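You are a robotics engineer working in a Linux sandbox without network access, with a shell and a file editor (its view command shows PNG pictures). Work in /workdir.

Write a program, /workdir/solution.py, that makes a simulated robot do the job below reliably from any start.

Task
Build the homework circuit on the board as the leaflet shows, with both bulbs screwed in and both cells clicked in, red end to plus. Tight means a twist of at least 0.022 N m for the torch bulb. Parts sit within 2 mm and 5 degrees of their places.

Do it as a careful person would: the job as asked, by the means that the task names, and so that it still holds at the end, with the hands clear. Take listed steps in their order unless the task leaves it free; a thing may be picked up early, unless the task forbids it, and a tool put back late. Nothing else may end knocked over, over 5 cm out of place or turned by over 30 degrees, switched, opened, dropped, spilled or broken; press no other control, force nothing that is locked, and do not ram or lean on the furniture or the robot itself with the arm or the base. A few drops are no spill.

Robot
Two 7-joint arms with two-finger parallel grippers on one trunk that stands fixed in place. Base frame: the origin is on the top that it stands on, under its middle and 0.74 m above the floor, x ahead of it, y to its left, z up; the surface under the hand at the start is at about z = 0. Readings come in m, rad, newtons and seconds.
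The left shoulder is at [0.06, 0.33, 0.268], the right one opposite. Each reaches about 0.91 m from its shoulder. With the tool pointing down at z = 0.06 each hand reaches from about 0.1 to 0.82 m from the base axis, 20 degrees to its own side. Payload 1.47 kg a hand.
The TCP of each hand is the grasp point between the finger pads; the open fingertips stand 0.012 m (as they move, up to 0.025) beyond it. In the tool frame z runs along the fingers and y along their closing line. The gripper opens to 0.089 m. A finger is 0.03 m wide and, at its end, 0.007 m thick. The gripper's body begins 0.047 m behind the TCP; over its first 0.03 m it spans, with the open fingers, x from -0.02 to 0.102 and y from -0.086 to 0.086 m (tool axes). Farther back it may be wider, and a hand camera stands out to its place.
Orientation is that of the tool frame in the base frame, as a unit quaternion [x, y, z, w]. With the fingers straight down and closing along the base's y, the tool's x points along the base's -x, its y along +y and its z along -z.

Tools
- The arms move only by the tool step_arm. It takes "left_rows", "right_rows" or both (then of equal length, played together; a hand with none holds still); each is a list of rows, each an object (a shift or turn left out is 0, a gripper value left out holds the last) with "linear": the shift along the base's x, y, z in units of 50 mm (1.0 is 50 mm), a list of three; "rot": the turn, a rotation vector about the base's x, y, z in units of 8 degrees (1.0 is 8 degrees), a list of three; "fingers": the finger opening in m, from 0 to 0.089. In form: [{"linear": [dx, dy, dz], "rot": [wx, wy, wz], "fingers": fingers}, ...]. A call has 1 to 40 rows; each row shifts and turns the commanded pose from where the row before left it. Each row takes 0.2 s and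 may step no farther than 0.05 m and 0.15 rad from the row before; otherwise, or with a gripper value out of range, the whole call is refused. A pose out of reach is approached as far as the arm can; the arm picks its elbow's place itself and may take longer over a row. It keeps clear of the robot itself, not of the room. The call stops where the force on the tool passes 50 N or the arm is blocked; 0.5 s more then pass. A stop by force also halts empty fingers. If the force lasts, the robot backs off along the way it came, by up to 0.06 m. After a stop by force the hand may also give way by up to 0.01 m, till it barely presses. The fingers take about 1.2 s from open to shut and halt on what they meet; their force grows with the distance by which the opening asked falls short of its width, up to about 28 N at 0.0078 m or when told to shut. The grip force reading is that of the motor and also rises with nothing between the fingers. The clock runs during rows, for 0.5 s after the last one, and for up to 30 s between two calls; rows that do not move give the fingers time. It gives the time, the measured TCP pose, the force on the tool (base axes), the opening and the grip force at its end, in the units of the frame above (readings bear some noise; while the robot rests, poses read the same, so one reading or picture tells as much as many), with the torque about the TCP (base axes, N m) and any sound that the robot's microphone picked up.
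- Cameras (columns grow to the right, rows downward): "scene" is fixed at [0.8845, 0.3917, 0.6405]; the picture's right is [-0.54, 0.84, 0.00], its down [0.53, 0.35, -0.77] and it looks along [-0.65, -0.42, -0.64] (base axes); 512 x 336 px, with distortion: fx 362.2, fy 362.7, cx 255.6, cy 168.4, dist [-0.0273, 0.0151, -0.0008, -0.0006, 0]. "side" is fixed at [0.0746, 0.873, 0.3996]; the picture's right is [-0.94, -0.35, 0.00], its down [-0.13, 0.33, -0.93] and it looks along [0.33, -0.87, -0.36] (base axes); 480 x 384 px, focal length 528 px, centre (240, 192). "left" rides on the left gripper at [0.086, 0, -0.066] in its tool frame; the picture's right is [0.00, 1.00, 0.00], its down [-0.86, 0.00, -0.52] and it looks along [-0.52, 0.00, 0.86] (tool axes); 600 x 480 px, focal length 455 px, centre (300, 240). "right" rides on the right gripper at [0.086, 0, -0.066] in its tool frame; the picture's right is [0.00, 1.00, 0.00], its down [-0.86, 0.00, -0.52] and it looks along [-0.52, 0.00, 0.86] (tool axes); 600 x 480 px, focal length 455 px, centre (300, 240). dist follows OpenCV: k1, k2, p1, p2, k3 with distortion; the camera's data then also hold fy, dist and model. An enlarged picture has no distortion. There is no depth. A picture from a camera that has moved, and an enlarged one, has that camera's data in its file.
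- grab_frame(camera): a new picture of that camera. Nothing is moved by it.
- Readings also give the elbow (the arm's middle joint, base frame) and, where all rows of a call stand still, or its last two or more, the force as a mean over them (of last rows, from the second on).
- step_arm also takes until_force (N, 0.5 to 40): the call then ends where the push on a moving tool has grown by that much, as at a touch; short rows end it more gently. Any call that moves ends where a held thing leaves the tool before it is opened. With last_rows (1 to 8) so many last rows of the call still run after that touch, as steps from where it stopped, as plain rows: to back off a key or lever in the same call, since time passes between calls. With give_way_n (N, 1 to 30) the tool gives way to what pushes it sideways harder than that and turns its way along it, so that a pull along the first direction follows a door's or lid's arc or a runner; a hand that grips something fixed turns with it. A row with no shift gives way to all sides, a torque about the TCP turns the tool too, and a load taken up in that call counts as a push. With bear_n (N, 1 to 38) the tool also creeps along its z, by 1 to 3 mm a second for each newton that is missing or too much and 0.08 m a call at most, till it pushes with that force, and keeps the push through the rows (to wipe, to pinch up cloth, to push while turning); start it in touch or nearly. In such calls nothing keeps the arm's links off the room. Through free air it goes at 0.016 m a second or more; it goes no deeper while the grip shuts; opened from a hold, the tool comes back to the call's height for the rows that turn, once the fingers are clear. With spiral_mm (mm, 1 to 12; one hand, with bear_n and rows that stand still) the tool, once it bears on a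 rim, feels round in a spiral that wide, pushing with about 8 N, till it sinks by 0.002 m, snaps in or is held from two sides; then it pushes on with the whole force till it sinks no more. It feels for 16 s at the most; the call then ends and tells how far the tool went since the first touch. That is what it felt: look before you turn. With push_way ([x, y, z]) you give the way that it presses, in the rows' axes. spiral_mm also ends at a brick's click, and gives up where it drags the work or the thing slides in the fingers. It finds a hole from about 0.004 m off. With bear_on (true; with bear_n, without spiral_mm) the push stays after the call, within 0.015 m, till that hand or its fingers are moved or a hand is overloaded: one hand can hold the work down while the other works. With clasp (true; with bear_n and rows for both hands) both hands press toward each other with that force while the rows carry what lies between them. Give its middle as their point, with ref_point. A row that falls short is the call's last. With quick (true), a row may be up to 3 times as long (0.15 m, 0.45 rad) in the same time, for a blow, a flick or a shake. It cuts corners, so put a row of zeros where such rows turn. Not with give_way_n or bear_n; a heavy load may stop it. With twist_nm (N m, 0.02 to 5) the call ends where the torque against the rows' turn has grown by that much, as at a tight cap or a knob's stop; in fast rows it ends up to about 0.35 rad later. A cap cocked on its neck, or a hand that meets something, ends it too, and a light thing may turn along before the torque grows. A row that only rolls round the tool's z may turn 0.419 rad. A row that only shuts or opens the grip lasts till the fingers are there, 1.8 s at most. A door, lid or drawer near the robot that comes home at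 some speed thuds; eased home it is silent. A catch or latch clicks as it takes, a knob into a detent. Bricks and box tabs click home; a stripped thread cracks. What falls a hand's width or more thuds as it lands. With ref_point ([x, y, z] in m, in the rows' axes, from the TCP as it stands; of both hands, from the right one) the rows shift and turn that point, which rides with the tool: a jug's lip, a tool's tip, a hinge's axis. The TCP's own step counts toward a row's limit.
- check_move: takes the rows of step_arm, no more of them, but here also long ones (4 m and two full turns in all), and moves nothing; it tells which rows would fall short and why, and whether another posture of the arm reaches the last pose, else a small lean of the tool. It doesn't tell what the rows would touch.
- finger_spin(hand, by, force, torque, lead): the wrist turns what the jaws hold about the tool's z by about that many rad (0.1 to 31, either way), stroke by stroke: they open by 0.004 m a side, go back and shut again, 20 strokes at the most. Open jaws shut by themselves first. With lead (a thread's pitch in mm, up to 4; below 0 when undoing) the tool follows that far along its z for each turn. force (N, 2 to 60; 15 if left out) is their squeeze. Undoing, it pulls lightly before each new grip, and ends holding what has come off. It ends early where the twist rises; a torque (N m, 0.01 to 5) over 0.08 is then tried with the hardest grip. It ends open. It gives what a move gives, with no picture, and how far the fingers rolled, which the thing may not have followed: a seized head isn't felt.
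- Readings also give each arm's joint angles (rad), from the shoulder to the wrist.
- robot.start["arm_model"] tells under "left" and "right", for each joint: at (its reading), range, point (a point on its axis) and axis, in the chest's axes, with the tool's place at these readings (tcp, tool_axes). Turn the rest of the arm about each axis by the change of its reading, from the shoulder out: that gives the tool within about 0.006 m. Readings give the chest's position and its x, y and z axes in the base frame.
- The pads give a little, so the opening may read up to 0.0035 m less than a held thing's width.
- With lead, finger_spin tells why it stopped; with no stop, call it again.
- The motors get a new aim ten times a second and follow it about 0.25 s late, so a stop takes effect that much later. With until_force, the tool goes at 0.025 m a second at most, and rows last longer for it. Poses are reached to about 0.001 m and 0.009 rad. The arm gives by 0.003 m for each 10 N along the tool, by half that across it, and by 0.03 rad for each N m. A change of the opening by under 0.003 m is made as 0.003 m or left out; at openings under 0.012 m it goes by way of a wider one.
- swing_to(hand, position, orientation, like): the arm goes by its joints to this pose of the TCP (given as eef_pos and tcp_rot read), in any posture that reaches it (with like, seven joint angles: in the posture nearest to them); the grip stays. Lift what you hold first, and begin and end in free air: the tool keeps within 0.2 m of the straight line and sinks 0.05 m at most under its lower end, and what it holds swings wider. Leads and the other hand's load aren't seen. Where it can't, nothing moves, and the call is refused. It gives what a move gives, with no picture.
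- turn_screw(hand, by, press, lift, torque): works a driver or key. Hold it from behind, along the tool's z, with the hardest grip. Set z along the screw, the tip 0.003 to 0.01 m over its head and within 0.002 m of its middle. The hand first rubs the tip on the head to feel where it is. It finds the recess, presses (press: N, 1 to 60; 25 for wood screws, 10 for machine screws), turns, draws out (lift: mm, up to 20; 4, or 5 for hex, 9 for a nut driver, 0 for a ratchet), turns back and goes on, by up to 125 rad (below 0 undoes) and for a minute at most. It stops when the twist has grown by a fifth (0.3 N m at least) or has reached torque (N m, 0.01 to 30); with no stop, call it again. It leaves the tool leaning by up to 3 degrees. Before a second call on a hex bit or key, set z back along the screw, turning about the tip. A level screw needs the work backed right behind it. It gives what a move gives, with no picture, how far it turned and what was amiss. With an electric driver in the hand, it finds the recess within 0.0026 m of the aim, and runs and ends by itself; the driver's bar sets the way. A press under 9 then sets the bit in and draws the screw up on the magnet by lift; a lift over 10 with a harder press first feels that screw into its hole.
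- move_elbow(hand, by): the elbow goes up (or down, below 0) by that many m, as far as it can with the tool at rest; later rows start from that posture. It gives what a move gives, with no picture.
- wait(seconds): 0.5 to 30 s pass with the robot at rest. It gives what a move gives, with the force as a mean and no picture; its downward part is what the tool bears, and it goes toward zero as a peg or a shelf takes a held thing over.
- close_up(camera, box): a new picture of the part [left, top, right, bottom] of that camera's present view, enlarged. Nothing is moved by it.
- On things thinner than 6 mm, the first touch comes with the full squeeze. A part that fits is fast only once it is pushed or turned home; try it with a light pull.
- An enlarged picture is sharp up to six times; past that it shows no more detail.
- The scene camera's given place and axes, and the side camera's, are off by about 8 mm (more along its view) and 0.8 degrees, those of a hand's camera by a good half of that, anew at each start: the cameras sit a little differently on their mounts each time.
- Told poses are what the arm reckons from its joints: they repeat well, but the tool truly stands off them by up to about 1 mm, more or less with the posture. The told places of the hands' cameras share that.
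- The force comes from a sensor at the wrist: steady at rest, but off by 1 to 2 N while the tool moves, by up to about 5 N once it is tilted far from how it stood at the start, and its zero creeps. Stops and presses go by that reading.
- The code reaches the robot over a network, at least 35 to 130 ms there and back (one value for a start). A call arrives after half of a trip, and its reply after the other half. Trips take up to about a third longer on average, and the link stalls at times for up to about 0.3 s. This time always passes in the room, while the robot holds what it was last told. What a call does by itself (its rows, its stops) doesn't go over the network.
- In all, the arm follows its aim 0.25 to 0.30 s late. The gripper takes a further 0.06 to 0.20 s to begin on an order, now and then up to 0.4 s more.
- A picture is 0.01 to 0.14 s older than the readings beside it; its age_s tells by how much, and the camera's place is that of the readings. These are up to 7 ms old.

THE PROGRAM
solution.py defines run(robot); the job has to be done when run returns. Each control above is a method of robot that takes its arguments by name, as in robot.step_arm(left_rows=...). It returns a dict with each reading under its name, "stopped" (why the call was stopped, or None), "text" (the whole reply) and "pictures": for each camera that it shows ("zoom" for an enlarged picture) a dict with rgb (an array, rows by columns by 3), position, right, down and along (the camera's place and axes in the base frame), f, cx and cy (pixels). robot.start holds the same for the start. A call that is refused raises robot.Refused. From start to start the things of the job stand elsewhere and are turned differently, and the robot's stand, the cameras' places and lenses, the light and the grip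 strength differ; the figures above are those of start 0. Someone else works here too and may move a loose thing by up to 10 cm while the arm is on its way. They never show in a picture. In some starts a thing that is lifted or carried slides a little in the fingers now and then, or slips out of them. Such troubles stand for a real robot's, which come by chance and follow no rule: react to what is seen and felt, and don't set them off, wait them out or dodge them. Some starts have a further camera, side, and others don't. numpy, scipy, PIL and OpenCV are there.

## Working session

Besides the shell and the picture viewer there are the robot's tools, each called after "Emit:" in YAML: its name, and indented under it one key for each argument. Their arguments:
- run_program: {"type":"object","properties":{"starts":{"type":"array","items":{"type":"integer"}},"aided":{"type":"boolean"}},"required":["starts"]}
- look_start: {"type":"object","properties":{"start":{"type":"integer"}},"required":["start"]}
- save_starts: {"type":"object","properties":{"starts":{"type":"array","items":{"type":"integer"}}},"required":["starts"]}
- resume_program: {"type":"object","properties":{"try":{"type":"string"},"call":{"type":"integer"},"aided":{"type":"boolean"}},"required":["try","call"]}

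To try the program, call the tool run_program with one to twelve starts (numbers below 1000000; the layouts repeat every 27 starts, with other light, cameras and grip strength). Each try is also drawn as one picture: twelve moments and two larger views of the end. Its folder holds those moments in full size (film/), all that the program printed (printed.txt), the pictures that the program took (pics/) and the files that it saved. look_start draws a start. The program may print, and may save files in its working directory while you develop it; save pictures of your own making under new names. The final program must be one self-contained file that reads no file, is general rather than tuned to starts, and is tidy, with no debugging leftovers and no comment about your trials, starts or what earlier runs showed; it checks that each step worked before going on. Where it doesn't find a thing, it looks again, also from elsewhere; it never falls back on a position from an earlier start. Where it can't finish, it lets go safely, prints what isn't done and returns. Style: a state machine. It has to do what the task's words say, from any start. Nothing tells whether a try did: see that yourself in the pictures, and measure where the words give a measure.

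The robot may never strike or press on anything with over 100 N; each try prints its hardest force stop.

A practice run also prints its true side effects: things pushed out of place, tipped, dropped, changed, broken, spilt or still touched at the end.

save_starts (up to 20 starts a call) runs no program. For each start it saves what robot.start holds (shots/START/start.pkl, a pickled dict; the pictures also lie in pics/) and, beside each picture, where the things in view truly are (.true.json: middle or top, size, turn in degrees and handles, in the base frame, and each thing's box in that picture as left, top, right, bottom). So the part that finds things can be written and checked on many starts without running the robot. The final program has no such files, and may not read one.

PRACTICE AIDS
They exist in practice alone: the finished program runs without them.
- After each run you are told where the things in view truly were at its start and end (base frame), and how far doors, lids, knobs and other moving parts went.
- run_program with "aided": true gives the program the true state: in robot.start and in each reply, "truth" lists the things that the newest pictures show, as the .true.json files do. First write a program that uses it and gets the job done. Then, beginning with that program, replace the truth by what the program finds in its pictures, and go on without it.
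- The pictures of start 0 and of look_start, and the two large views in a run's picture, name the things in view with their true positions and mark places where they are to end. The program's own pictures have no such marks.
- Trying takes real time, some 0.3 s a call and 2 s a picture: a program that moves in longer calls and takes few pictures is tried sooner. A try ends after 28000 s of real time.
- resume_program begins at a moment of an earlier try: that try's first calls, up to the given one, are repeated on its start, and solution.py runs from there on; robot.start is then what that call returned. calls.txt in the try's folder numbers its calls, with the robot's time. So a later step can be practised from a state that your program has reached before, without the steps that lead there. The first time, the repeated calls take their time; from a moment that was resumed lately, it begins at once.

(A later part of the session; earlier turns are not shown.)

```bash
cd /workdir; cat src/e_fit.py src/f_find.py
```

```text
# ---------------------------------------------------------------------------------------------------------------------
# Fitting shapes to the edges in pictures
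# ---------------------------------------------------------------------------------------------------------------------

EDGE_STEP = 0.5

# How far a hand's camera may sit off its mount, and the hand off its told pose.
MOUNT_SPREAD = [0.0035, 0.0035, 0.0055] + [0.4 * DEG] * 3
HAND_SPREAD = [0.0005] * 3 + [0.15 * DEG] * 3


@dataclass
class Edges:
    """Points of a model, and the lines in a view on which they were found."""
    view: View
    points: np.ndarray
    normals: np.ndarray
    lines: np.ndarray
    sought: int

    def misses(self, pose, camera=None):
        return (self.view.project(apply(pose, self.points), camera) * self.normals).sum(-1) - self.lines


def seek_edges(view, pose, points, tangents, inward, reach, strength, hiders=()):
    """Looks across the model's edges, as far as the reach, for the strongest step in the picture."""
    places = apply(pose, points)
    pixels = view.project(places)
    along = unit(view.project(apply(pose, points + 1e-4 * tangents)) - pixels)
    normals = along[:, ::-1] * (1, -1)
    normals *= np.where(((view.project(apply(pose, inward)) - pixels) * normals).sum(-1) > 0, -1, 1)[:, None]
    radius = int(max(2.0, view.pixels(reach, pose)) / EDGE_STEP) + 8
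    seen = view.shows(pixels, 5)
    for box in [*view.fingers(), *hiders]:
        seen &= ~box.hides(places, view.eye)
    points, pixels, normals = points[seen], pixels[seen], normals[seen]
    if not seen.any():
        return Edges(view, points, normals, np.zeros(0), 0)
    offsets = np.arange(-radius, radius + 1) * EDGE_STEP
    across = (pixels[:, None] + offsets[:, None] * normals[:, None]).astype(np.float32)
    aside = (normals[:, None, ::-1] * (1, -1)).astype(np.float32)
    profile = sum(cv2.remap(view.rgb, across + k * aside, None, cv2.INTER_LINEAR, borderMode=cv2.BORDER_REPLICATE)
                  .astype(np.float32) for k in (-1, 0, 1)) / 3 * view.camera.gains
    steps = strength(profile) * np.exp(-0.7 * (offsets / (radius * EDGE_STEP)) ** 2)
    peak = steps[:, 7:-7].argmax(1) + 7
    before, best, after = (steps[np.arange(len(peak)), peak + k] for k in (-1, 0, 1))
    found = (best > 1) & (best >= np.maximum(before, after))
    offset = offsets[peak] + EDGE_STEP * 0.5 * (before - after) / np.minimum(before - 2 * best + after, -1e-6)
    return Edges(view, points[found], normals[found], ((pixels * normals).sum(-1) + offset)[found], len(points))


def slope(profile):
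    return ndimage.gaussian_filter1d(profile, 1.5, axis=1, order=1) / EDGE_STEP


def solve(misses, start, spread, scale, weight):
    """Robust least squares for unknowns that are expected within the spread about zero."""
    unknowns = np.array(start, float)
    for _ in range(5):
        miss = misses(unknowns)
        if not len(miss):
            break
        slopes = np.stack([(misses(unknowns + step) - miss) / 1e-6 for step in np.eye(len(unknowns)) * 1e-6], 1)
        weights = weight / (1 + (miss / scale) ** 2) ** 2
        firmness = 1 / np.asarray(spread) ** 2
        unknowns -= np.linalg.solve((slopes.T * weights) @ slopes + np.diag(firmness),
                                    (slopes.T * weights) @ miss + firmness * unknowns)
    return unknowns


@dataclass
class Fit:
    pose: np.ndarray
    edges: list

    def hits(self):
        return np.array([(abs(edges.misses(self.pose)) < max(1.5, edges.view.pixels(0.0004, self.pose))).sum()
                         for edges in self.edges])

    def shares(self):
        return self.hits() / np.maximum([edges.sought for edges in self.edges], 20)

    @property
    def share(self):
        """How much of what should be in sight was found where it should be."""
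        return self.hits().sum() / max(sum(edges.sought for edges in self.edges), 20)


def settle(seek, views, pose, spread, reaches):
    """Moves a pose, within the spread along and about its own axes, till the model lies on the views' edges."""
    unknowns, found = np.zeros(6), []
    for reach in reaches:
        found = [seek(view, pose @ nudge(unknowns), reach) for view in views]
        pixels = max(view.pixels(reach, pose) for view in views)

        def misses(trial):
            moved = pose @ nudge(trial)
            return np.concatenate([edges.misses(moved) for edges in found])

        count = sum(len(edges.lines) for edges in found)
        unknowns = solve(misses, unknowns, spread, max(pixels, 1.5), 100 / max(count, 100))
    return Fit(pose @ nudge(unknowns), found)


def strip_edges():
    """Points on the strips' long edges, with the edge's direction and a point inside."""
    return np.array([(node + along * way + side * STRIP_WIDTH / 2 * np.cross((0, 0, 1), way), way, node + along * way)
                     for node, way in STRIPS for along in np.linspace(0.007, 0.014, 4) for side in (-1, 1)])


STRIP_EDGES = np.swapaxes(strip_edges(), 0, 1)


def fit_board(view, pose, spread, reaches, hiders=()):
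    hiders = [*hiders, *(box.moved(pose) for box in CRADLE_BOXES)]

    def brass_to_board(profile):
        return slope(profile[..., 2]) / (0.04 * profile[..., 2].max(1, keepdims=True) + 2)

    def seek(view, pose, reach):
        return seek_edges(view, pose, *STRIP_EDGES, reach, brass_to_board, hiders)

    return settle(seek, [view], pose, spread, reaches)


def sight_board(view, rough):
    """The board's fit in a far view, where it may show well off the rough pose, or None."""
    pose, score = find_board(view, rough)
    fit = fit_board(view, pose, [0.005] * 3 + [0.02] * 3, (0.005, 0.003, 0.002))
    return fit if score > 0.45 and fit.share > 0.6 else None


def calibrate(fits):
    """Finds the board's pose, and each camera's offset and colour balance, from fits of the board."""
    found = [fit.edges[0] for fit in fits]
    cameras = list({id(edges.view.camera): edges.view.camera for edges in found}.values())
    middle = shift(*np.median([fit.pose[:2, 3] for fit in fits], axis=0), BOARD_TOP) @ turn(z=heading(fits[0].pose))

    def misses(unknowns):
        board, sixes = middle @ shift(*unknowns[:2]) @ turn(z=unknowns[2]), unknowns[3:].reshape(-1, 6)
        for camera, six in zip(cameras, sixes):
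            camera.offset = nudge(six)
        mounts = [edges.view.tool @ nudge(six) @ CAMERA_MOUNT for edges, six in zip(found, sixes[len(cameras):])]
        return np.concatenate([edges.misses(board, mount @ edges.view.camera.offset)
                               for edges, mount in zip(found, mounts)])

    spread = [0.1] * 3 + MOUNT_SPREAD * len(cameras) + HAND_SPREAD * len(found)
    unknowns = np.zeros(len(spread))
    for scale in (50, 1.5):
        unknowns = solve(misses, unknowns, spread, scale, 4)
    misses(unknowns)
    if abs(unknowns / spread).max() > 7:
        raise Trouble("the views of the board disagree")
    board = middle @ shift(*unknowns[:2]) @ turn(z=unknowns[2])
    bare = apply(board, [(x, y, 0) for x in (-0.035, 0.035) for y in (-0.07, 0, 0.07)])
    for camera in cameras:
        views = [edges.view for edges in found if edges.view.camera is camera]
        tints = np.concatenate([view.at(view.project(bare)) for view in views])
        camera.gains = (1 / np.median(tints / tints[:, 1:2].clip(1), axis=0)).astype(np.float32)
    return board


# ---------------------------------------------------------------------------------------------------------------------
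# Finding the parts
# ---------------------------------------------------------------------------------------------------------------------

# For each colour, the hues in degrees and the saturations at which it begins, is full, stays full and ends.
COLOURS = {
    "red": ((-35, -20, 9, 16), (0.35, 0.55, 1, 2)),
    "wood": ((8, 15, 30, 35), (0.3, 0.42, 0.84, 0.95)),
    "brass": ((22, 28, 40, 44), (0.35, 0.55, 1, 2)),
    "yellow": ((37, 42, 70, 85), (0.25, 0.45, 1, 2)),
    "green": ((70, 95, 160, 180), (0.2, 0.4, 1, 2)),
    "blue": ((185, 200, 245, 270), (0.2, 0.4, 1, 2)),
    "pale": ((-62, -61, 301, 302), (-1, 0, 0.35, 0.58)),
}

# How far a fit may move a part along and about its own axes.
LYING_SPREAD = np.array([0.01, 0.01, 0.01, 0.01, 0.1, 0.3])
TUMBLED_SPREAD = np.array([0.005] * 3 + [0.2] * 3)

# Points (x, y) on a block's long faces: plain ones, and those of its holes and of the fitting on its top.
PLAIN_SPOTS = [(-0.023, 0), (0.023, 0), *itertools.product((-0.011, 0.011), (-0.0055, 0.0055))]
MARK_SPOTS = [(-0.017, 0), (0.017, 0), (-0.004, 0), (0.004, 0)]
FACE_MARKS = {0: (1, 1, 1, 1), 90: (0, 0, 0, 0), 180: (1, 1, 0, 0), 270: (0, 0, 0, 0)}


def likeness(colours, name):
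    """How much balanced colours are of the named one, from 0 to 1."""
    hue, saturation, value = cv2.split(cv2.cvtColor(colours, cv2.COLOR_RGB2HSV))
    hues, saturations = COLOURS[name]
    return (np.interp((hue + 60) % 360 - 60, hues, (0, 1, 1, 0))
            * np.interp(saturation * value / (value + 6), saturations, (0, 1, 1, 0)))


def outline(solid, view, pose):
    """Points on a solid's outline in a view, with the outline's direction there."""
    pixels = view.project(apply(pose, solid.points))
    hull = cv2.convexHull(pixels.astype(np.float32), returnPoints=False)[:, 0]
    ahead = np.roll(hull, -1)
    lengths = np.linalg.norm(pixels[ahead] - pixels[hull], axis=1) + 1e-9
    count = int(np.linalg.norm(solid.box.half) / 0.0005) + 4
    marks = (np.arange(count) + 0.5) / count * lengths.sum()
    side = np.searchsorted(lengths.cumsum(), marks)
    sides = (solid.points[ahead] - solid.points[hull])[side]
    points = solid.points[ahead][side] - sides * ((lengths.cumsum()[side] - marks) / lengths[side])[:, None]
    return points, unit(sides), np.ptp(pixels, axis=0).max()


def fit_part(kind, views, pose, spread, reaches, hiders=()):
    def seek(view, pose, reach):
        found = []
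        for solid in SOLIDS[kind]:
            def out_of_colour(profile):
                like = likeness(profile, solid.colour)
                step = np.linalg.norm(slope(profile), axis=-1) * 60 / (profile.max((1, 2))[:, None] + 40)
                inside, outside = np.roll(like, 4, 1), np.roll(like, -4, 1)
                return step * inside * (1 - (0.7 if solid.colour == "pale" else 0.95) * outside)

            points, tangents, size = outline(solid, view, pose)
            if size > 14 or kind in ROUND or not found:
                others = [other.box.moved(pose) for other in SOLIDS[kind] if other is not solid]
                found.append(seek_edges(view, pose, points, tangents, solid.box.pose[None, :3, 3], reach, out_of_colour,
                                        [*others, *hiders]))
        return Edges(view, *(np.concatenate([getattr(edges, name) for edges in found])
                             for name in ("points", "normals", "lines")), sum(edges.sought for edges in found))

    return settle(seek, views, pose, spread, reaches)


def masks(view, colour):
    """Where a colour shows. What is pale comes in two: bright like a bulb's glass, and grey like its thread."""
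    mask = likeness(view.colours(), colour) > 0.5
    if colour != "pale":
        return [mask]
    value = view.rgb.max(-1) * mask
    brightest = np.maximum(cv2.dilate(value, np.ones((25, 25))), 100)
    return [value > 0.75 * brightest, (value > 0.25 * brightest) & (value < 0.75 * brightest)]


def patches(view, colour, height, known):
    """The level poses of the patches of a colour that have about the size of a part or of a bulb's piece."""
    least, most = (60, 500) if colour == "pale" else (130, 2600)
    for mask in masks(view, colour):
        mask = cv2.morphologyEx((mask & ~silhouettes(view, known, 0.001)).astype(np.uint8), cv2.MORPH_OPEN,
                                np.ones((3, 3)))
        mask = cv2.morphologyEx(mask, cv2.MORPH_CLOSE, np.ones((3, 3)))
        for contour in cv2.findContours(mask, cv2.RETR_LIST, cv2.CHAIN_APPROX_SIMPLE)[0]:
            if cv2.contourArea(contour, oriented=True) > -40:
                continue
            hull = view.on_level(cv2.convexHull(contour)[:, 0], height)[:, :2] * 1000
            moments = cv2.moments(hull.astype(np.float32))
            if least < moments["m00"] < most and np.ptp(hull, axis=0).max() < 1.7 * np.sqrt(most):
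                yaw = 0.5 * np.arctan2(2 * moments["mu11"], moments["mu20"] - moments["mu02"])
                yield shift(*np.array([moments["m10"], moments["m01"]]) / moments["m00"] / 1000) @ turn(z=yaw)


def filled(kind, view, pose, hiders=()):
    """How far a part's body shows its colours where it is thought to be, from 0 to 1."""
    shares, values = [], []
    for solid in SOLIDS[kind][:2 if kind in ROUND else 1]:
        middle = solid.box.pose[:3, 3]
        rim = outline(solid, view, pose)[0]
        points = apply(pose, np.concatenate([middle + share * (rim - middle) for share in (0.45, 0.75)]))
        for box in [*view.fingers(), *hiders, *(other.box.moved(pose) for other in SOLIDS[kind] if other is not solid)]:
            points = points[~box.hides(points, view.eye)]
        colours = view.at(view.project(points)) * view.camera.gains
        if len(colours) > 5:
            shares.append(likeness(colours[None], solid.colour).mean() / (0.85 if kind == "bulb" else 0.65))
            values.append(np.median(colours))
    if kind == "bulb" and len(values) == 2 and abs(pose[2, 0]) < 0.5:
        shares.append(np.interp(values[1] / (values[0] + 1), (0.85, 0.95), (1, 0)))
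    return min(1.0, min(shares, default=0))


def sureness(kind, fit, hiders=()):
    """For each view of a fit, how well the part's outline and its colour show there."""
    return fit.shares() * [filled(kind, edges.view, fit.pose, hiders) for edges in fit.edges]


def level_spread(pose, aside=0.01, up=0.0001, tilt=0.001):
    """The spread for a fit that may move and turn a part on the level, but hardly lift or tilt it."""
    upright = np.arange(3) == abs(pose[2, :3]).argmax()
    return np.append(np.where(upright, up, aside), np.where(upright, 0.3, tilt))


def fit_lying(kind, views, patch, hiders):
    """The fit of a part that lies the right way up at a patch of its first colour in the first view, or None."""
    if kind == "bulb":
        places = [turn(z=way) @ shift(back) for way in np.arange(0, 360, 30) * DEG for back in (0, -0.0145)]
    else:
        places = [turn(z=way) @ shift(0.007) for way in (0, np.pi)] if kind == "cell" else [np.eye(4)]
    guesses = [patch @ place @ LYINGS[kind][0] for place in places]
    shown = np.array([filled(kind, views[0], guess, hiders) for guess in guesses])
    fits = [fit_part(kind, views[:1], guesses[index], level_spread(patch), (0.008, 0.004, 0.0015), hiders)
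            for index in (-shown).argsort()[:4] if shown[index] > max(0.3, shown.max() - 0.4)]
    best = max(fits, key=lambda fit: sureness(kind, fit, hiders)[0], default=None)
    if best is None or sureness(kind, best, hiders)[0] < 0.5:
        return None
    return fit_part(kind, views, best.pose, LYING_SPREAD, (0.006, 0.004, 0.002, 0.002), hiders)


def marked(fit, hiders):
    """How well the marks on a block's faces agree with the way up of its fit, from 0 to 1."""
    agreed = total = 1e-3
    for (roll, marks), edges in itertools.product(FACE_MARKS.items(), fit.edges):
        view, face = edges.view, fit.pose @ turn(x=roll * DEG) @ shift(z=BLOCK_HALF[1 if roll % 180 else 2])
        points = apply(face, np.insert(MARK_SPOTS + PLAIN_SPOTS, 2, 0, axis=1))
        weights = np.full(len(points), max(view.pixels(unit(view.eye - face[:3, 3]) @ face[:3, 2], face) - 250, 0))
        for box in [*view.fingers(), *hiders]:
            weights[box.hides(points, view.eye)] = 0
        colours = view.at(view.project(points))
        if len(colours) == len(points) and weights[4:].astype(bool).sum() > 2:
            plain = np.median(colours[4:][weights[4:] > 0], axis=0)
            contrast = np.linalg.norm(colours[:4] - plain, axis=1) / (np.linalg.norm(plain) + 5)
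            agreed += weights[:4] @ (1 - abs(np.interp(contrast, (0.1, 0.4), (0, 1)) - marks))
            total += weights[:4].sum()
    return agreed / total


def fit_rolled(kind, views, pose, hiders):
    """The fit of a part whose length lies about as in this pose, but whose way up is not known."""
    reaches = (0.004, 0.002, 0.001)
    if kind in ROUND:
        return fit_part(kind, views, pose, TUMBLED_SPREAD * (1, 1, 1, 0.01, 1, 1), reaches, hiders)
    fits = [fit_part(kind, views, pose @ turn(x=roll * DEG), TUMBLED_SPREAD, reaches, hiders) for roll in (0, 30, 60)]
    pose = max(fits, key=lambda fit: fit.share).pose
    fits = [fit_part(kind, views, pose @ turn(x=roll * DEG), TUMBLED_SPREAD, reaches[1:], hiders)
            for roll in FACE_MARKS]
    return max(fits, key=lambda fit: fit.share + 3 * marked(fit, hiders))


def fit_tumbled(kind, views, patch, hiders):
    """The fit of a part that lies anyhow at a patch of its first colour in the first view, or None.

    Guesses at its middle and direction are bred till it lies within its colours in all the views.
    """
    solids, dice = SOLIDS[kind][:2 if kind in ROUND else 1], np.random.default_rng(0)
    cores = [[(x, *(solid.box.half[1:].min() - 0.0015) * np.array([np.cos(a), np.sin(a)]))
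              for x in solid.box.pose[0, 3] + np.linspace(-1, 1, 5) * (solid.box.half[0] - 0.0015)
              for a in np.arange(0, 360, 60) * DEG] for solid in solids]
    maps = []
    for view, (solid, core) in itertools.product(views, zip(solids, cores)):
        closing = np.ones((int(view.pixels(0.008, patch)) + 1,) * 2)
        like = cv2.morphologyEx(likeness(view.colours(), solid.colour), cv2.MORPH_CLOSE, closing)
        like[silhouettes(view, [*view.fingers(), *hiders], 0.001)] = 0.5
        maps.append((view, cv2.blur(like, closing[::2, ::2].shape), core))

    def poses(guesses):
        along = unit(guesses[:, 3:])
        across = unit(np.cross((0, 1e-6, 1), along))
        found = np.tile(np.eye(4), (len(guesses), 1, 1))
        found[:, :3] = np.stack([along, across, np.cross(along, across), guesses[:, :3]], -1)
        return found

    middles = views[0].on_level(views[0].project(patch[:3, 3] + (0, 0, 0.008)), dice.uniform(0.007, 0.04, (600, 1)))
    guesses = np.hstack([middles, unit(dice.normal(size=(600, 3)))])
    for stir in np.geomspace(1, 0.1, 8):
        guesses = guesses + stir * dice.normal(size=guesses.shape) * np.repeat((0.005, 0.25), 3)
        scores = np.mean([ndimage.map_coordinates(like, view.project(apply(poses(guesses), core)).T[::-1], order=0,
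                                                  cval=0.5).mean(0) for view, like, core in maps], axis=0)
        guesses = guesses[np.repeat((-scores).argsort()[:40], 15)]
    return fit_rolled(kind, views, poses(guesses[:1])[0], hiders) if scores.max() > 0.6 else None


def seen_part(kind, fit, hiders):
    """How surely the views show a fitted part (0 unless two of them do), and that part."""
    part, best = Part(kind, fit.pose), np.sort(np.append(sureness(kind, fit, hiders), (0, 0)))[::-1][:3]
    if part.lies_flat():
        part.pose = part.flattened()
    return best[1] * (0.003 < fit.pose[2, 3] < 0.06), best.mean(), part


def find_parts(kind, count, views, known, level, fit_at, least):
    """So many parts of a kind, outside the known boxes, that two views show at least so surely; the surest first."""
    def taken(place, parts):
        return any(box.distance(place) < 0.003 for box in known + [box for part in parts for box in part.boxes()])

    found, certain = [], []
    for view, patch in ((view, patch) for view in views
                        for patch in patches(view, SOLIDS[kind][0].colour, level + 0.008, known)):
        if len(certain) == count:
            break
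        middle = patch[:3, 3] + (0, 0, level + 0.008)
        others = [other for other in views if other is not view and other.shows(other.project(middle), 15)]
        hiders = [box for box in known if box.distance(middle) < 0.07]
        fit = not taken(middle, certain) and fit_at(kind, [view, *others], shift(z=level) @ patch, hiders)
        if fit:
            second, mean, part = seen_part(kind, fit, hiders)
            if second > least and not taken(part.pose[:3, 3], certain):
                found.append((mean, part))
                certain += [part] * int(mean > 0.9)
    parts = []
    for _, part in sorted(found, key=lambda item: -item[0]):
        if not taken(part.pose[:3, 3], parts):
            parts.append(part)
    return parts[:count]
```

```bash
cd /workdir; cat src/g_room.py src/h_arm.py
```

```text
# ---------------------------------------------------------------------------------------------------------------------
# What the arms must keep clear of
# ---------------------------------------------------------------------------------------------------------------------

CLUTTER_TOP = 0.3
UNDER_SHOULDER = 0.18
CELL_SIZE = 0.004
LAYER = 0.006
LAYERS = np.arange(LAYER / 2, CLUTTER_TOP, LAYER)
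WOODWORK_TOP = 0.035
BASE_COLUMN = (0.063, 0.27)
BASE_GUARD = (np.array([0.018, 0, 0.057]), np.array([-0.0115, 0, 0.25]), 0.071)
LINK_MARGIN = 0.014
SELF_MARGIN = 0.025
TRUNK_COLUMNS = ((0.065, 0.115), (0.025, 2.0))


def column_distance(points, place, radius, top):
    beside, above = np.linalg.norm(points[..., :2] - place, axis=-1) - radius, points[..., 2] - top
    return np.hypot(np.maximum(beside, 0), np.maximum(above, 0)) + np.minimum(np.maximum(beside, above), 0)


def capsule_distance(points, start, end, radius):
    share = np.clip((points - start) @ (end - start) / ((end - start) @ (end - start)), 0, 1)
    return np.linalg.norm(points - start - share[..., None] * (end - start), axis=-1) - radius


def woodwork(view):
    """Which pixels show wood, and which of them show a lighter wood than the table's."""
    colours = cv2.GaussianBlur(view.colours(), None, 1.0)
    hue, saturation, value = cv2.split(cv2.cvtColor(colours, cv2.COLOR_RGB2HSV))
    wood = likeness(colours, "wood") > 0.5
    if wood.sum() < 1000:
        return wood, wood
    around = cv2.blur(value * wood, (151, 151)) / (cv2.blur(wood.astype(np.float32), (151, 151)) + 1e-3)
    saturation = saturation * value / (value + 6)
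    richer, brighter = saturation - np.median(saturation[wood]), value / np.median(value[wood])
    wood &= (richer > -0.17) & ((richer < 0.06) | (brighter < 1.35))
    return wood, wood & (brighter > 1.25) & (value > 1.15 * around)


class Room:
    """The things on the table: the board and the parts as boxes, all else as heights on a grid.

    Only one arm is busy at a time; the other one keeps to its resting place.
    """

    def __init__(self):
        self.arms, self.parts, self.busy = [], [], None
        self.board = self.origin = self.places = self.heights = self.to_wood = self.field = None
        self.free = self.blocked = self.lighter = None

    def expect(self, board):
        """Takes the table around the board to be full of things, except under the arms' shoulders."""
        self.board = board
        self.origin = np.array([-0.2, board[1, 3] - 0.8])
        self.places = self.origin + np.moveaxis(np.mgrid[:275, :400], 0, -1) * CELL_SIZE
        self.heights = np.full(self.places.shape[:2], CLUTTER_TOP)
        self.to_wood, self.lighter = np.ones(self.heights.shape), np.zeros(self.heights.shape)
        self.free, self.blocked = np.zeros((2, len(LAYERS), *self.heights.shape), np.int16)
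        near_board = abs(self.places[..., 1] - board[1, 3]) < 0.6
        for arm in self.arms:
            offset = self.places - arm.chain.shoulder[:2]
            under = (np.linalg.norm(offset, axis=-1) < 0.2) & (near_board | (offset[..., 0] < 0.1))
            self.heights[under] = UNDER_SHOULDER
        self.measure()

    def columns(self):
        return ([(arm.chain.shoulder[:2], *BASE_COLUMN) for arm in self.arms]
                + [(np.zeros(2), *size) for size in TRUNK_COLUMNS])

    def board_boxes(self):
        plate = Box.between((*-BOARD_HALF, -BOARD_TOP), (*BOARD_HALF, 0))
        return [box.moved(self.board) for box in (plate, *CRADLE_BOXES)]

    def on_board(self, part):
        return part.raised and (abs((inverse(self.board) @ part.pose)[:2, 3]) < BOARD_HALF + 0.01).all()

    def carve(self, views):
        """Lowers the heights wherever a view looks through to the bare table, the board or a part."""
        grid = (self.origin, CELL_SIZE, self.heights.shape)
        known = self.board_boxes() + [box for part in self.parts for box in part.boxes()]
        for view in views:
            hidden = silhouettes(view, view.fingers(), 0.003)
            wood, lighter = woodwork(view)
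            bare = cv2.erode((wood | silhouettes(view, known, 0.005)).astype(np.uint8), np.ones((5, 5))) * ~hidden
            verdict = np.dstack([bare, (bare == 0) & ~hidden]).astype(np.uint8) * 255
            for free, blocked, level in zip(self.free, self.blocked, LAYERS):
                flat = view.plan(verdict, *grid, level) > 128
                free += flat[..., 0]
                blocked += flat[..., 1]
            self.lighter += view.plan(((2 * lighter - wood) * ~hidden).astype(np.float32), *grid, 0.008)
        standing = np.logical_and.accumulate(self.free == 0)
        solid = standing | ((self.free == 0) & (self.blocked >= 3) & ndimage.maximum_filter(standing, (5, 13, 13)))
        heights = (solid * (LAYERS + LAYER / 2)[:, None, None].astype(np.float32)).max(0)
        for place, radius, _ in self.columns():
            heights[np.linalg.norm(self.places - place, axis=-1) < max(radius + 0.025, 0.05)] = 0
        self.heights = np.minimum(self.heights, heights)
        wooden = ndimage.binary_closing((self.lighter > 0) | (self.heights > 0.03), iterations=3)
        wooden = ndimage.binary_opening(ndimage.binary_fill_holes(wooden), iterations=3)
        self.to_wood = ndimage.distance_transform_edt(~wooden) * CELL_SIZE
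        self.measure()

    def measure(self):
        """Tabulates the distance from the heights."""
        levels = np.arange(0, CLUTTER_TOP + 0.1, LAYER)
        squares = np.full((len(levels), *self.heights.shape), 1.0, np.float32)
        for index, level in enumerate(levels[levels < self.heights.max()]):
            beside = cv2.distanceTransform((self.heights <= level + 1e-4).astype(np.uint8), cv2.DIST_L2, 5)
            beside = (np.clip(beside, 0.5, 100) - 0.5) * CELL_SIZE
            above = np.maximum(levels[index:] - level - LAYER, 0).astype(np.float32)
            np.minimum(squares[index:], beside ** 2 + above[:, None, None] ** 2, out=squares[index:])
        self.field = np.sqrt(squares)

    def cells(self, points):
        return np.moveaxis((points[..., :2] - self.origin) / CELL_SIZE, -1, 0)

    def wood_distance(self, points):
        """How far points are, seen from above, from the low wooden things that the heights leave out."""
        return ndimage.map_coordinates(self.to_wood, self.cells(points), order=1, mode="nearest")

    def clearance(self, centres, radii, ignore=()):
        """How far each ball keeps from the table and from the things on it."""
        levels = centres[..., 2]
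        room = ndimage.map_coordinates(self.field, [levels / LAYER, *self.cells(centres)], order=1, mode="nearest")
        room = np.minimum(room, levels)
        low = levels - radii < 0.09
        points = centres[low]
        if len(points):
            near = np.hypot(self.wood_distance(points), np.maximum(points[:, 2] - WOODWORK_TOP, 0))
            near[np.broadcast_to(radii, low.shape)[low] < 0.015] = 1.0
            span = Box.between(points.min(0), points.max(0))
            parts = [part for part in self.parts if part not in ignore and span.distance(part.pose[:3, 3]) < 0.1]
            for box in self.board_boxes() + [box for part in parts for box in part.boxes()]:
                near = np.minimum(near, box.distance(points))
            on_board = apply(inverse(self.board), points)
            among = on_board[:, 2] < 0.025
            near[among] = np.minimum(near[among], column_distance(on_board[among, None], PINS, *PIN_SIZE).min(1))
            room[low] = np.minimum(room[low], near)
        return room - radii

    def fixed_clearance(self, centres, radii):
        """How far each ball keeps from the arms' bases and from the trunk."""
        return np.min([column_distance(centres, *column) for column in self.columns()], axis=0) - radii

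    def guard_clearance(self, tools, gap):
        """By how much the robot's own guard lets the hand take these poses."""
        balls = guard_balls(gap)
        return np.min([capsule_distance(apply(tools, balls[:, :3]) - arm.chain.shoulder * (1, 1, 0), *BASE_GUARD)
                       - balls[:, 3] for arm in self.arms], axis=(0, -1))

    def arm_clearance(self, arm, postures, gap, ignore):
        centres, radii = arm.chain.balls(postures, np.vstack([hand_balls(gap), arm.load]))
        fixed = self.fixed_clearance(centres, radii + LINK_MARGIN * (radii > 0.04))[:, UPPER_ARM.stop:]
        room = np.min([self.clearance(centres, radii, ignore).min(1), fixed.min(1),
                       self.guard_clearance(arm.chain.tool_pose(postures), gap)], axis=0)
        pairs = [(centres[:, LOWER_ARM], radii[LOWER_ARM], centres[:, UPPER_ARM], radii[UPPER_ARM])]
        pairs += [(centres, radii, *other.chain.balls(other.rest[None], hand_balls(other.gap)[::3]))
                  for other in self.arms if other is not arm]
        for a, a_radii, b, b_radii in pairs:
            squares = (a * a).sum(-1)[..., None] + (b * b).sum(-1)[:, None] - 2 * a @ np.swapaxes(b, 1, 2)
            room = np.minimum(room, (np.sqrt(np.maximum(squares, 0)) - a_radii[:, None] - b_radii).min((1, 2))
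                              - SELF_MARGIN)
        return room


# ---------------------------------------------------------------------------------------------------------------------
# Moving an arm
# ---------------------------------------------------------------------------------------------------------------------

ROW_SHIFT = 0.05
ROW_TURN = 8 * DEG
JOINT_EFFORT = np.array([1.0, 1.0, 0.8, 0.8, 0.5, 0.5, 0.3])
ROUTE_ROOM = 0.02
AMONG_PARTS = 0.08
NO_LOAD = np.zeros((0, 4))


class Trouble(Exception):
    """A step did not work."""


class NoRoute(Trouble):
    """An arm cannot be sent where it is wanted."""


class Arm:
    def __init__(self, robot, hand, room):
        self.robot, self.hand, self.room = robot, hand, room
        self.chain = Chain(robot.start, hand)
        self.camera = Camera()
        self.reply = robot.start
        self.aim = self.tool
        self.load = NO_LOAD
        self.rest = self.posture
        self.dice = np.random.default_rng(0)
        room.arms.append(self)

    def reading(self, name):
        return np.array(self.reply[f"{self.hand}_{name}"])

    @property
    def tool(self):
        return frame(self.reading("eef_pos"), Rotation.from_quat(self.reading("tcp_rot")).as_matrix())

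    @property
    def posture(self):
        return self.reading("joint angles")

    @property
    def gap(self):
        return float(self.reading("finger_gap"))

    def call(self, control, **arguments):
        try:
            self.reply = getattr(self.robot, control)(**arguments)
        except self.robot.Refused as refusal:
            raise NoRoute(f"{control} was refused: {refusal}") from refusal
        return self.reply["stopped"]

    def step(self, rows, **options):
        return self.call("step_arm", **{f"{self.hand}_rows": rows}, **options)

    def rows(self, tools):
        return [{"linear": list((b - a)[:3, 3] / ROW_SHIFT), "rot": list(rotation_vector(b @ inverse(a)) / ROW_TURN)}
                for a, b in zip([self.aim, *tools], tools)]

    def follow(self, tools, **options):
        """Moves the tool through these poses, and tells whether it got to the last."""
        stopped = self.step(self.rows(tools) + [{}], **options)
        arrived = not stopped and close_to(self.tool, tools[-1], 0.004, 3 * DEG)
        self.aim = tools[-1] if arrived else self.tool
        return arrived

    def line(self, goal, stride=0.015, **options):
        way, spin = (goal - self.aim)[:3, 3], rotation_vector(goal @ inverse(self.aim))
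        count = int(np.clip(np.ceil(max(np.linalg.norm(way) / stride, np.linalg.norm(spin) / 0.1)), 1, 36))
        shares = np.linspace(0, 1, count + 1)[1:]
        tools = [shift(*share * way) @ self.aim @ turn(*share * spin @ self.aim[:3, :3]) for share in shares]
        return self.follow(tools, **options)

    def back_off(self, way):
        return self.line(shift(*way) @ self.aim, stride=0.01)

    def lift(self, height):
        return self.back_off((0, 0, height))

    def rise(self):
        """Goes straight up if the fingers are down among the parts."""
        if self.tool[2, 3] < AMONG_PARTS:
            self.lift(AMONG_PARTS + 0.005 - self.tool[2, 3])

    def lower(self, goal, force, stride=0.004):
        """Moves gently toward the goal till it is there or the push has grown by this force."""
        return self.line(goal, stride, until_force=force)

    def set_fingers(self, gap):
        self.step([{"fingers": float(gap)}])
        self.step([{}] * 2)

    def look(self):
        """A view taken once the arm has come to rest."""
        for _ in range(6):
            before = self.posture
            self.call("wait", seconds=0.5)
            if abs(self.posture - before).max() < 0.01:
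                break
        return View(self.robot.grab_frame(camera=self.hand)["pictures"][self.hand], self.camera, self.gap)

    def clearance(self, postures, gap=None, ignore=()):
        """By how much the arm and its load keep clear of everything in each posture."""
        return self.room.arm_clearance(self, postures, self.gap if gap is None else gap, ignore)

    def effort(self, postures):
        """How far postures are from the present one."""
        return np.linalg.norm((postures - self.posture) * JOINT_EFFORT, axis=-1)

    def best_posture(self, tool, gap=None, room=0.0, ignore=()):
        """The easiest clear posture for a tool pose and its cost, or None."""
        postures = self.chain.postures(tool)
        costs = self.chain.strain(postures) + 0.15 * self.effort(postures)
        order = costs.argsort()[:40:2]
        clear = order[self.clearance(postures[order], gap, ignore) >= room] if len(order) else order
        return (postures[clear[0]], costs[clear[0]]) if len(clear) else None

    def waypoints(self, start, goal):
        """Postures by way of which the arm may go: its ends lifted, and others strewn between them."""
        lifts = np.array([shift(z=0.04 * step) for step in range(1, 9)])
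        ends = np.vstack([start, goal] + [self.chain.along(posture, lifts @ self.chain.tool_pose(posture))[1:]
                                          for posture in (start, goal)])
        a, b = ends[self.dice.integers(len(ends), size=(2, 160))]
        strewn = a + (b - a) * self.dice.random((160, 1)) + self.dice.normal(size=(160, 7)) * np.geomspace(
            0.1, 0.7, 160)[:, None]
        strewn = np.clip(strewn, self.chain.low + 0.15, self.chain.high - 0.15)
        return np.vstack([ends, strewn[self.clearance(strewn) >= ROUTE_ROOM]])

    def route(self, goal):
        """Postures joined by clear straight stretches that lead to the goal posture, the lower the better."""
        nodes = np.array([self.posture, goal])
        ends = self.chain.tool_pose(nodes)[:, :3, 3]
        slack = np.minimum(self.clearance(nodes), 0) - 0.001

        def is_clear(a, b):
            postures = np.linspace(a, b, 3 + int(np.linalg.norm((b - a) * JOINT_EFFORT) / 0.025))
            away = np.linalg.norm(self.chain.tool_pose(postures)[:, None, :3, 3] - ends, axis=-1)
            return (self.clearance(postures) >= np.minimum((slack + 0.15 * away).min(1), ROUTE_ROOM)).all()

        if is_clear(*nodes):
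            return nodes
        nodes = self.waypoints(*nodes)
        tools = self.chain.tool_pose(nodes)
        toll = 0.1 + 2 * tools[:, 2, 3] * (len(self.load) > 0) + 0.5 * (1 + tools[:, 2, 2])
        costs = np.linalg.norm((nodes[:, None] - nodes) * JOINT_EFFORT, axis=-1) + toll[:, None] + toll
        checked = {}
        for _ in range(600):
            before = dijkstra(costs, indices=0, return_predecessors=True)[1]
            if before[1] < 0:
                break
            path = [1]
            while path[0] != 0:
                path.insert(0, before[path[0]])
            for leg in zip(path, path[1:]):
                checked[leg] = checked.get(leg) or is_clear(*nodes[list(leg)])
                if not checked[leg]:
                    costs[leg] = costs[leg[::-1]] = np.inf
                    break
            else:
                return nodes[path]
        raise NoRoute("there is no clear way for the arm")

    def hop(self, posture):
        """Goes to a posture close by, by the joints or else by rows, and tells whether the arm has taken it."""
        tool = self.chain.tool_pose(posture)
        try:
            stopped = self.call("swing_to", hand=self.hand, position=list(tool[:3, 3]), like=list(posture),
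                                orientation=list(Rotation.from_matrix(tool[:3, :3]).as_quat()))
            self.aim = self.tool if stopped else tool
        except NoRoute:
            tools = self.chain.tool_pose(np.linspace(self.posture, posture, 31)[1:])
            if "every row is in reach" not in self.robot.check_move(**{f"{self.hand}_rows": self.rows(tools)})["text"]:
                raise
            stopped = not self.follow(tools)
        if stopped:
            raise Trouble(f"the {self.hand} arm did not get to where it was sent: {self.reply['stopped']}")
        return abs(self.posture - posture).max() < 0.2

    def travel(self, goal):
        """Goes to a posture in hops so short that the arm keeps to a checked route."""
        for _ in range(8):
            nodes = self.route(goal)
            if self.room.busy not in (None, self):
                self.room.busy.park()
            self.room.busy = self
            hops = [posture for a, b in zip(nodes, nodes[1:])
                    for posture in np.linspace(a, b, 2 + int(np.linalg.norm((b - a) * JOINT_EFFORT) / 0.7))[1:]]
            if all(map(self.hop, hops)) or close_to(self.aim, self.chain.tool_pose(goal), 0.001, DEG):
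                return
        raise NoRoute(f"the {self.hand} arm does not keep to its route")

    def go_to_best(self, choices, room=ROUTE_ROOM):
        """Goes to the best that it can reach of these (tool pose, penalty), and tells whether there was one."""
        ranked = []
        for tool, penalty in choices:
            if len(ranked) < 3 or penalty < ranked[2][0]:
                found = self.best_posture(tool, room=room)
                ranked += [(found[1] + penalty, found[0])] if found else []
                ranked.sort(key=lambda item: item[0])
        for _, posture in ranked[:3]:
            try:
                self.travel(posture)
                return True
            except NoRoute:
                continue
        return False

    def find_rest(self):
        """Goes up, and out to the arm's own side as far as there is room, and makes that its resting place."""
        side, stand = np.sign(self.chain.shoulder[1]), shift(*self.chain.shoulder[:2])
        ahead = shift(0.38, 0, 0.4) @ turn(z=np.pi) @ TOOL_DOWN
        choices = [(stand @ turn(z=side * out * DEG) @ ahead, (80 - out) / 100) for out in range(80, -21, -20)]
        if not self.go_to_best(choices):
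            raise Trouble(f"the {self.hand} arm finds no way to a resting place")
        self.rest, self.room.busy = self.posture, None

    def park(self):
        if self.room.busy is self:
            self.travel(self.rest)
            self.rest, self.room.busy = self.posture, None

    def aim_camera(self, eyes, target, rolls=np.arange(0, 360, 30) * DEG):
        """Takes the camera to the best of these (place, penalty) from which it can look at the target."""
        choices = []
        for (eye, penalty), roll in itertools.product(eyes, rolls):
            along = unit(target - eye)
            right = unit(np.cross(along, (np.cos(roll), np.sin(roll), 0)))
            tool = frame(eye, np.stack([right, np.cross(along, right), along], 1)) @ inverse(CAMERA_MOUNT)
            choices.append((tool, penalty + 1 + tool[2, 2]))
        return self.go_to_best(sorted(choices, key=lambda choice: choice[1]))
```

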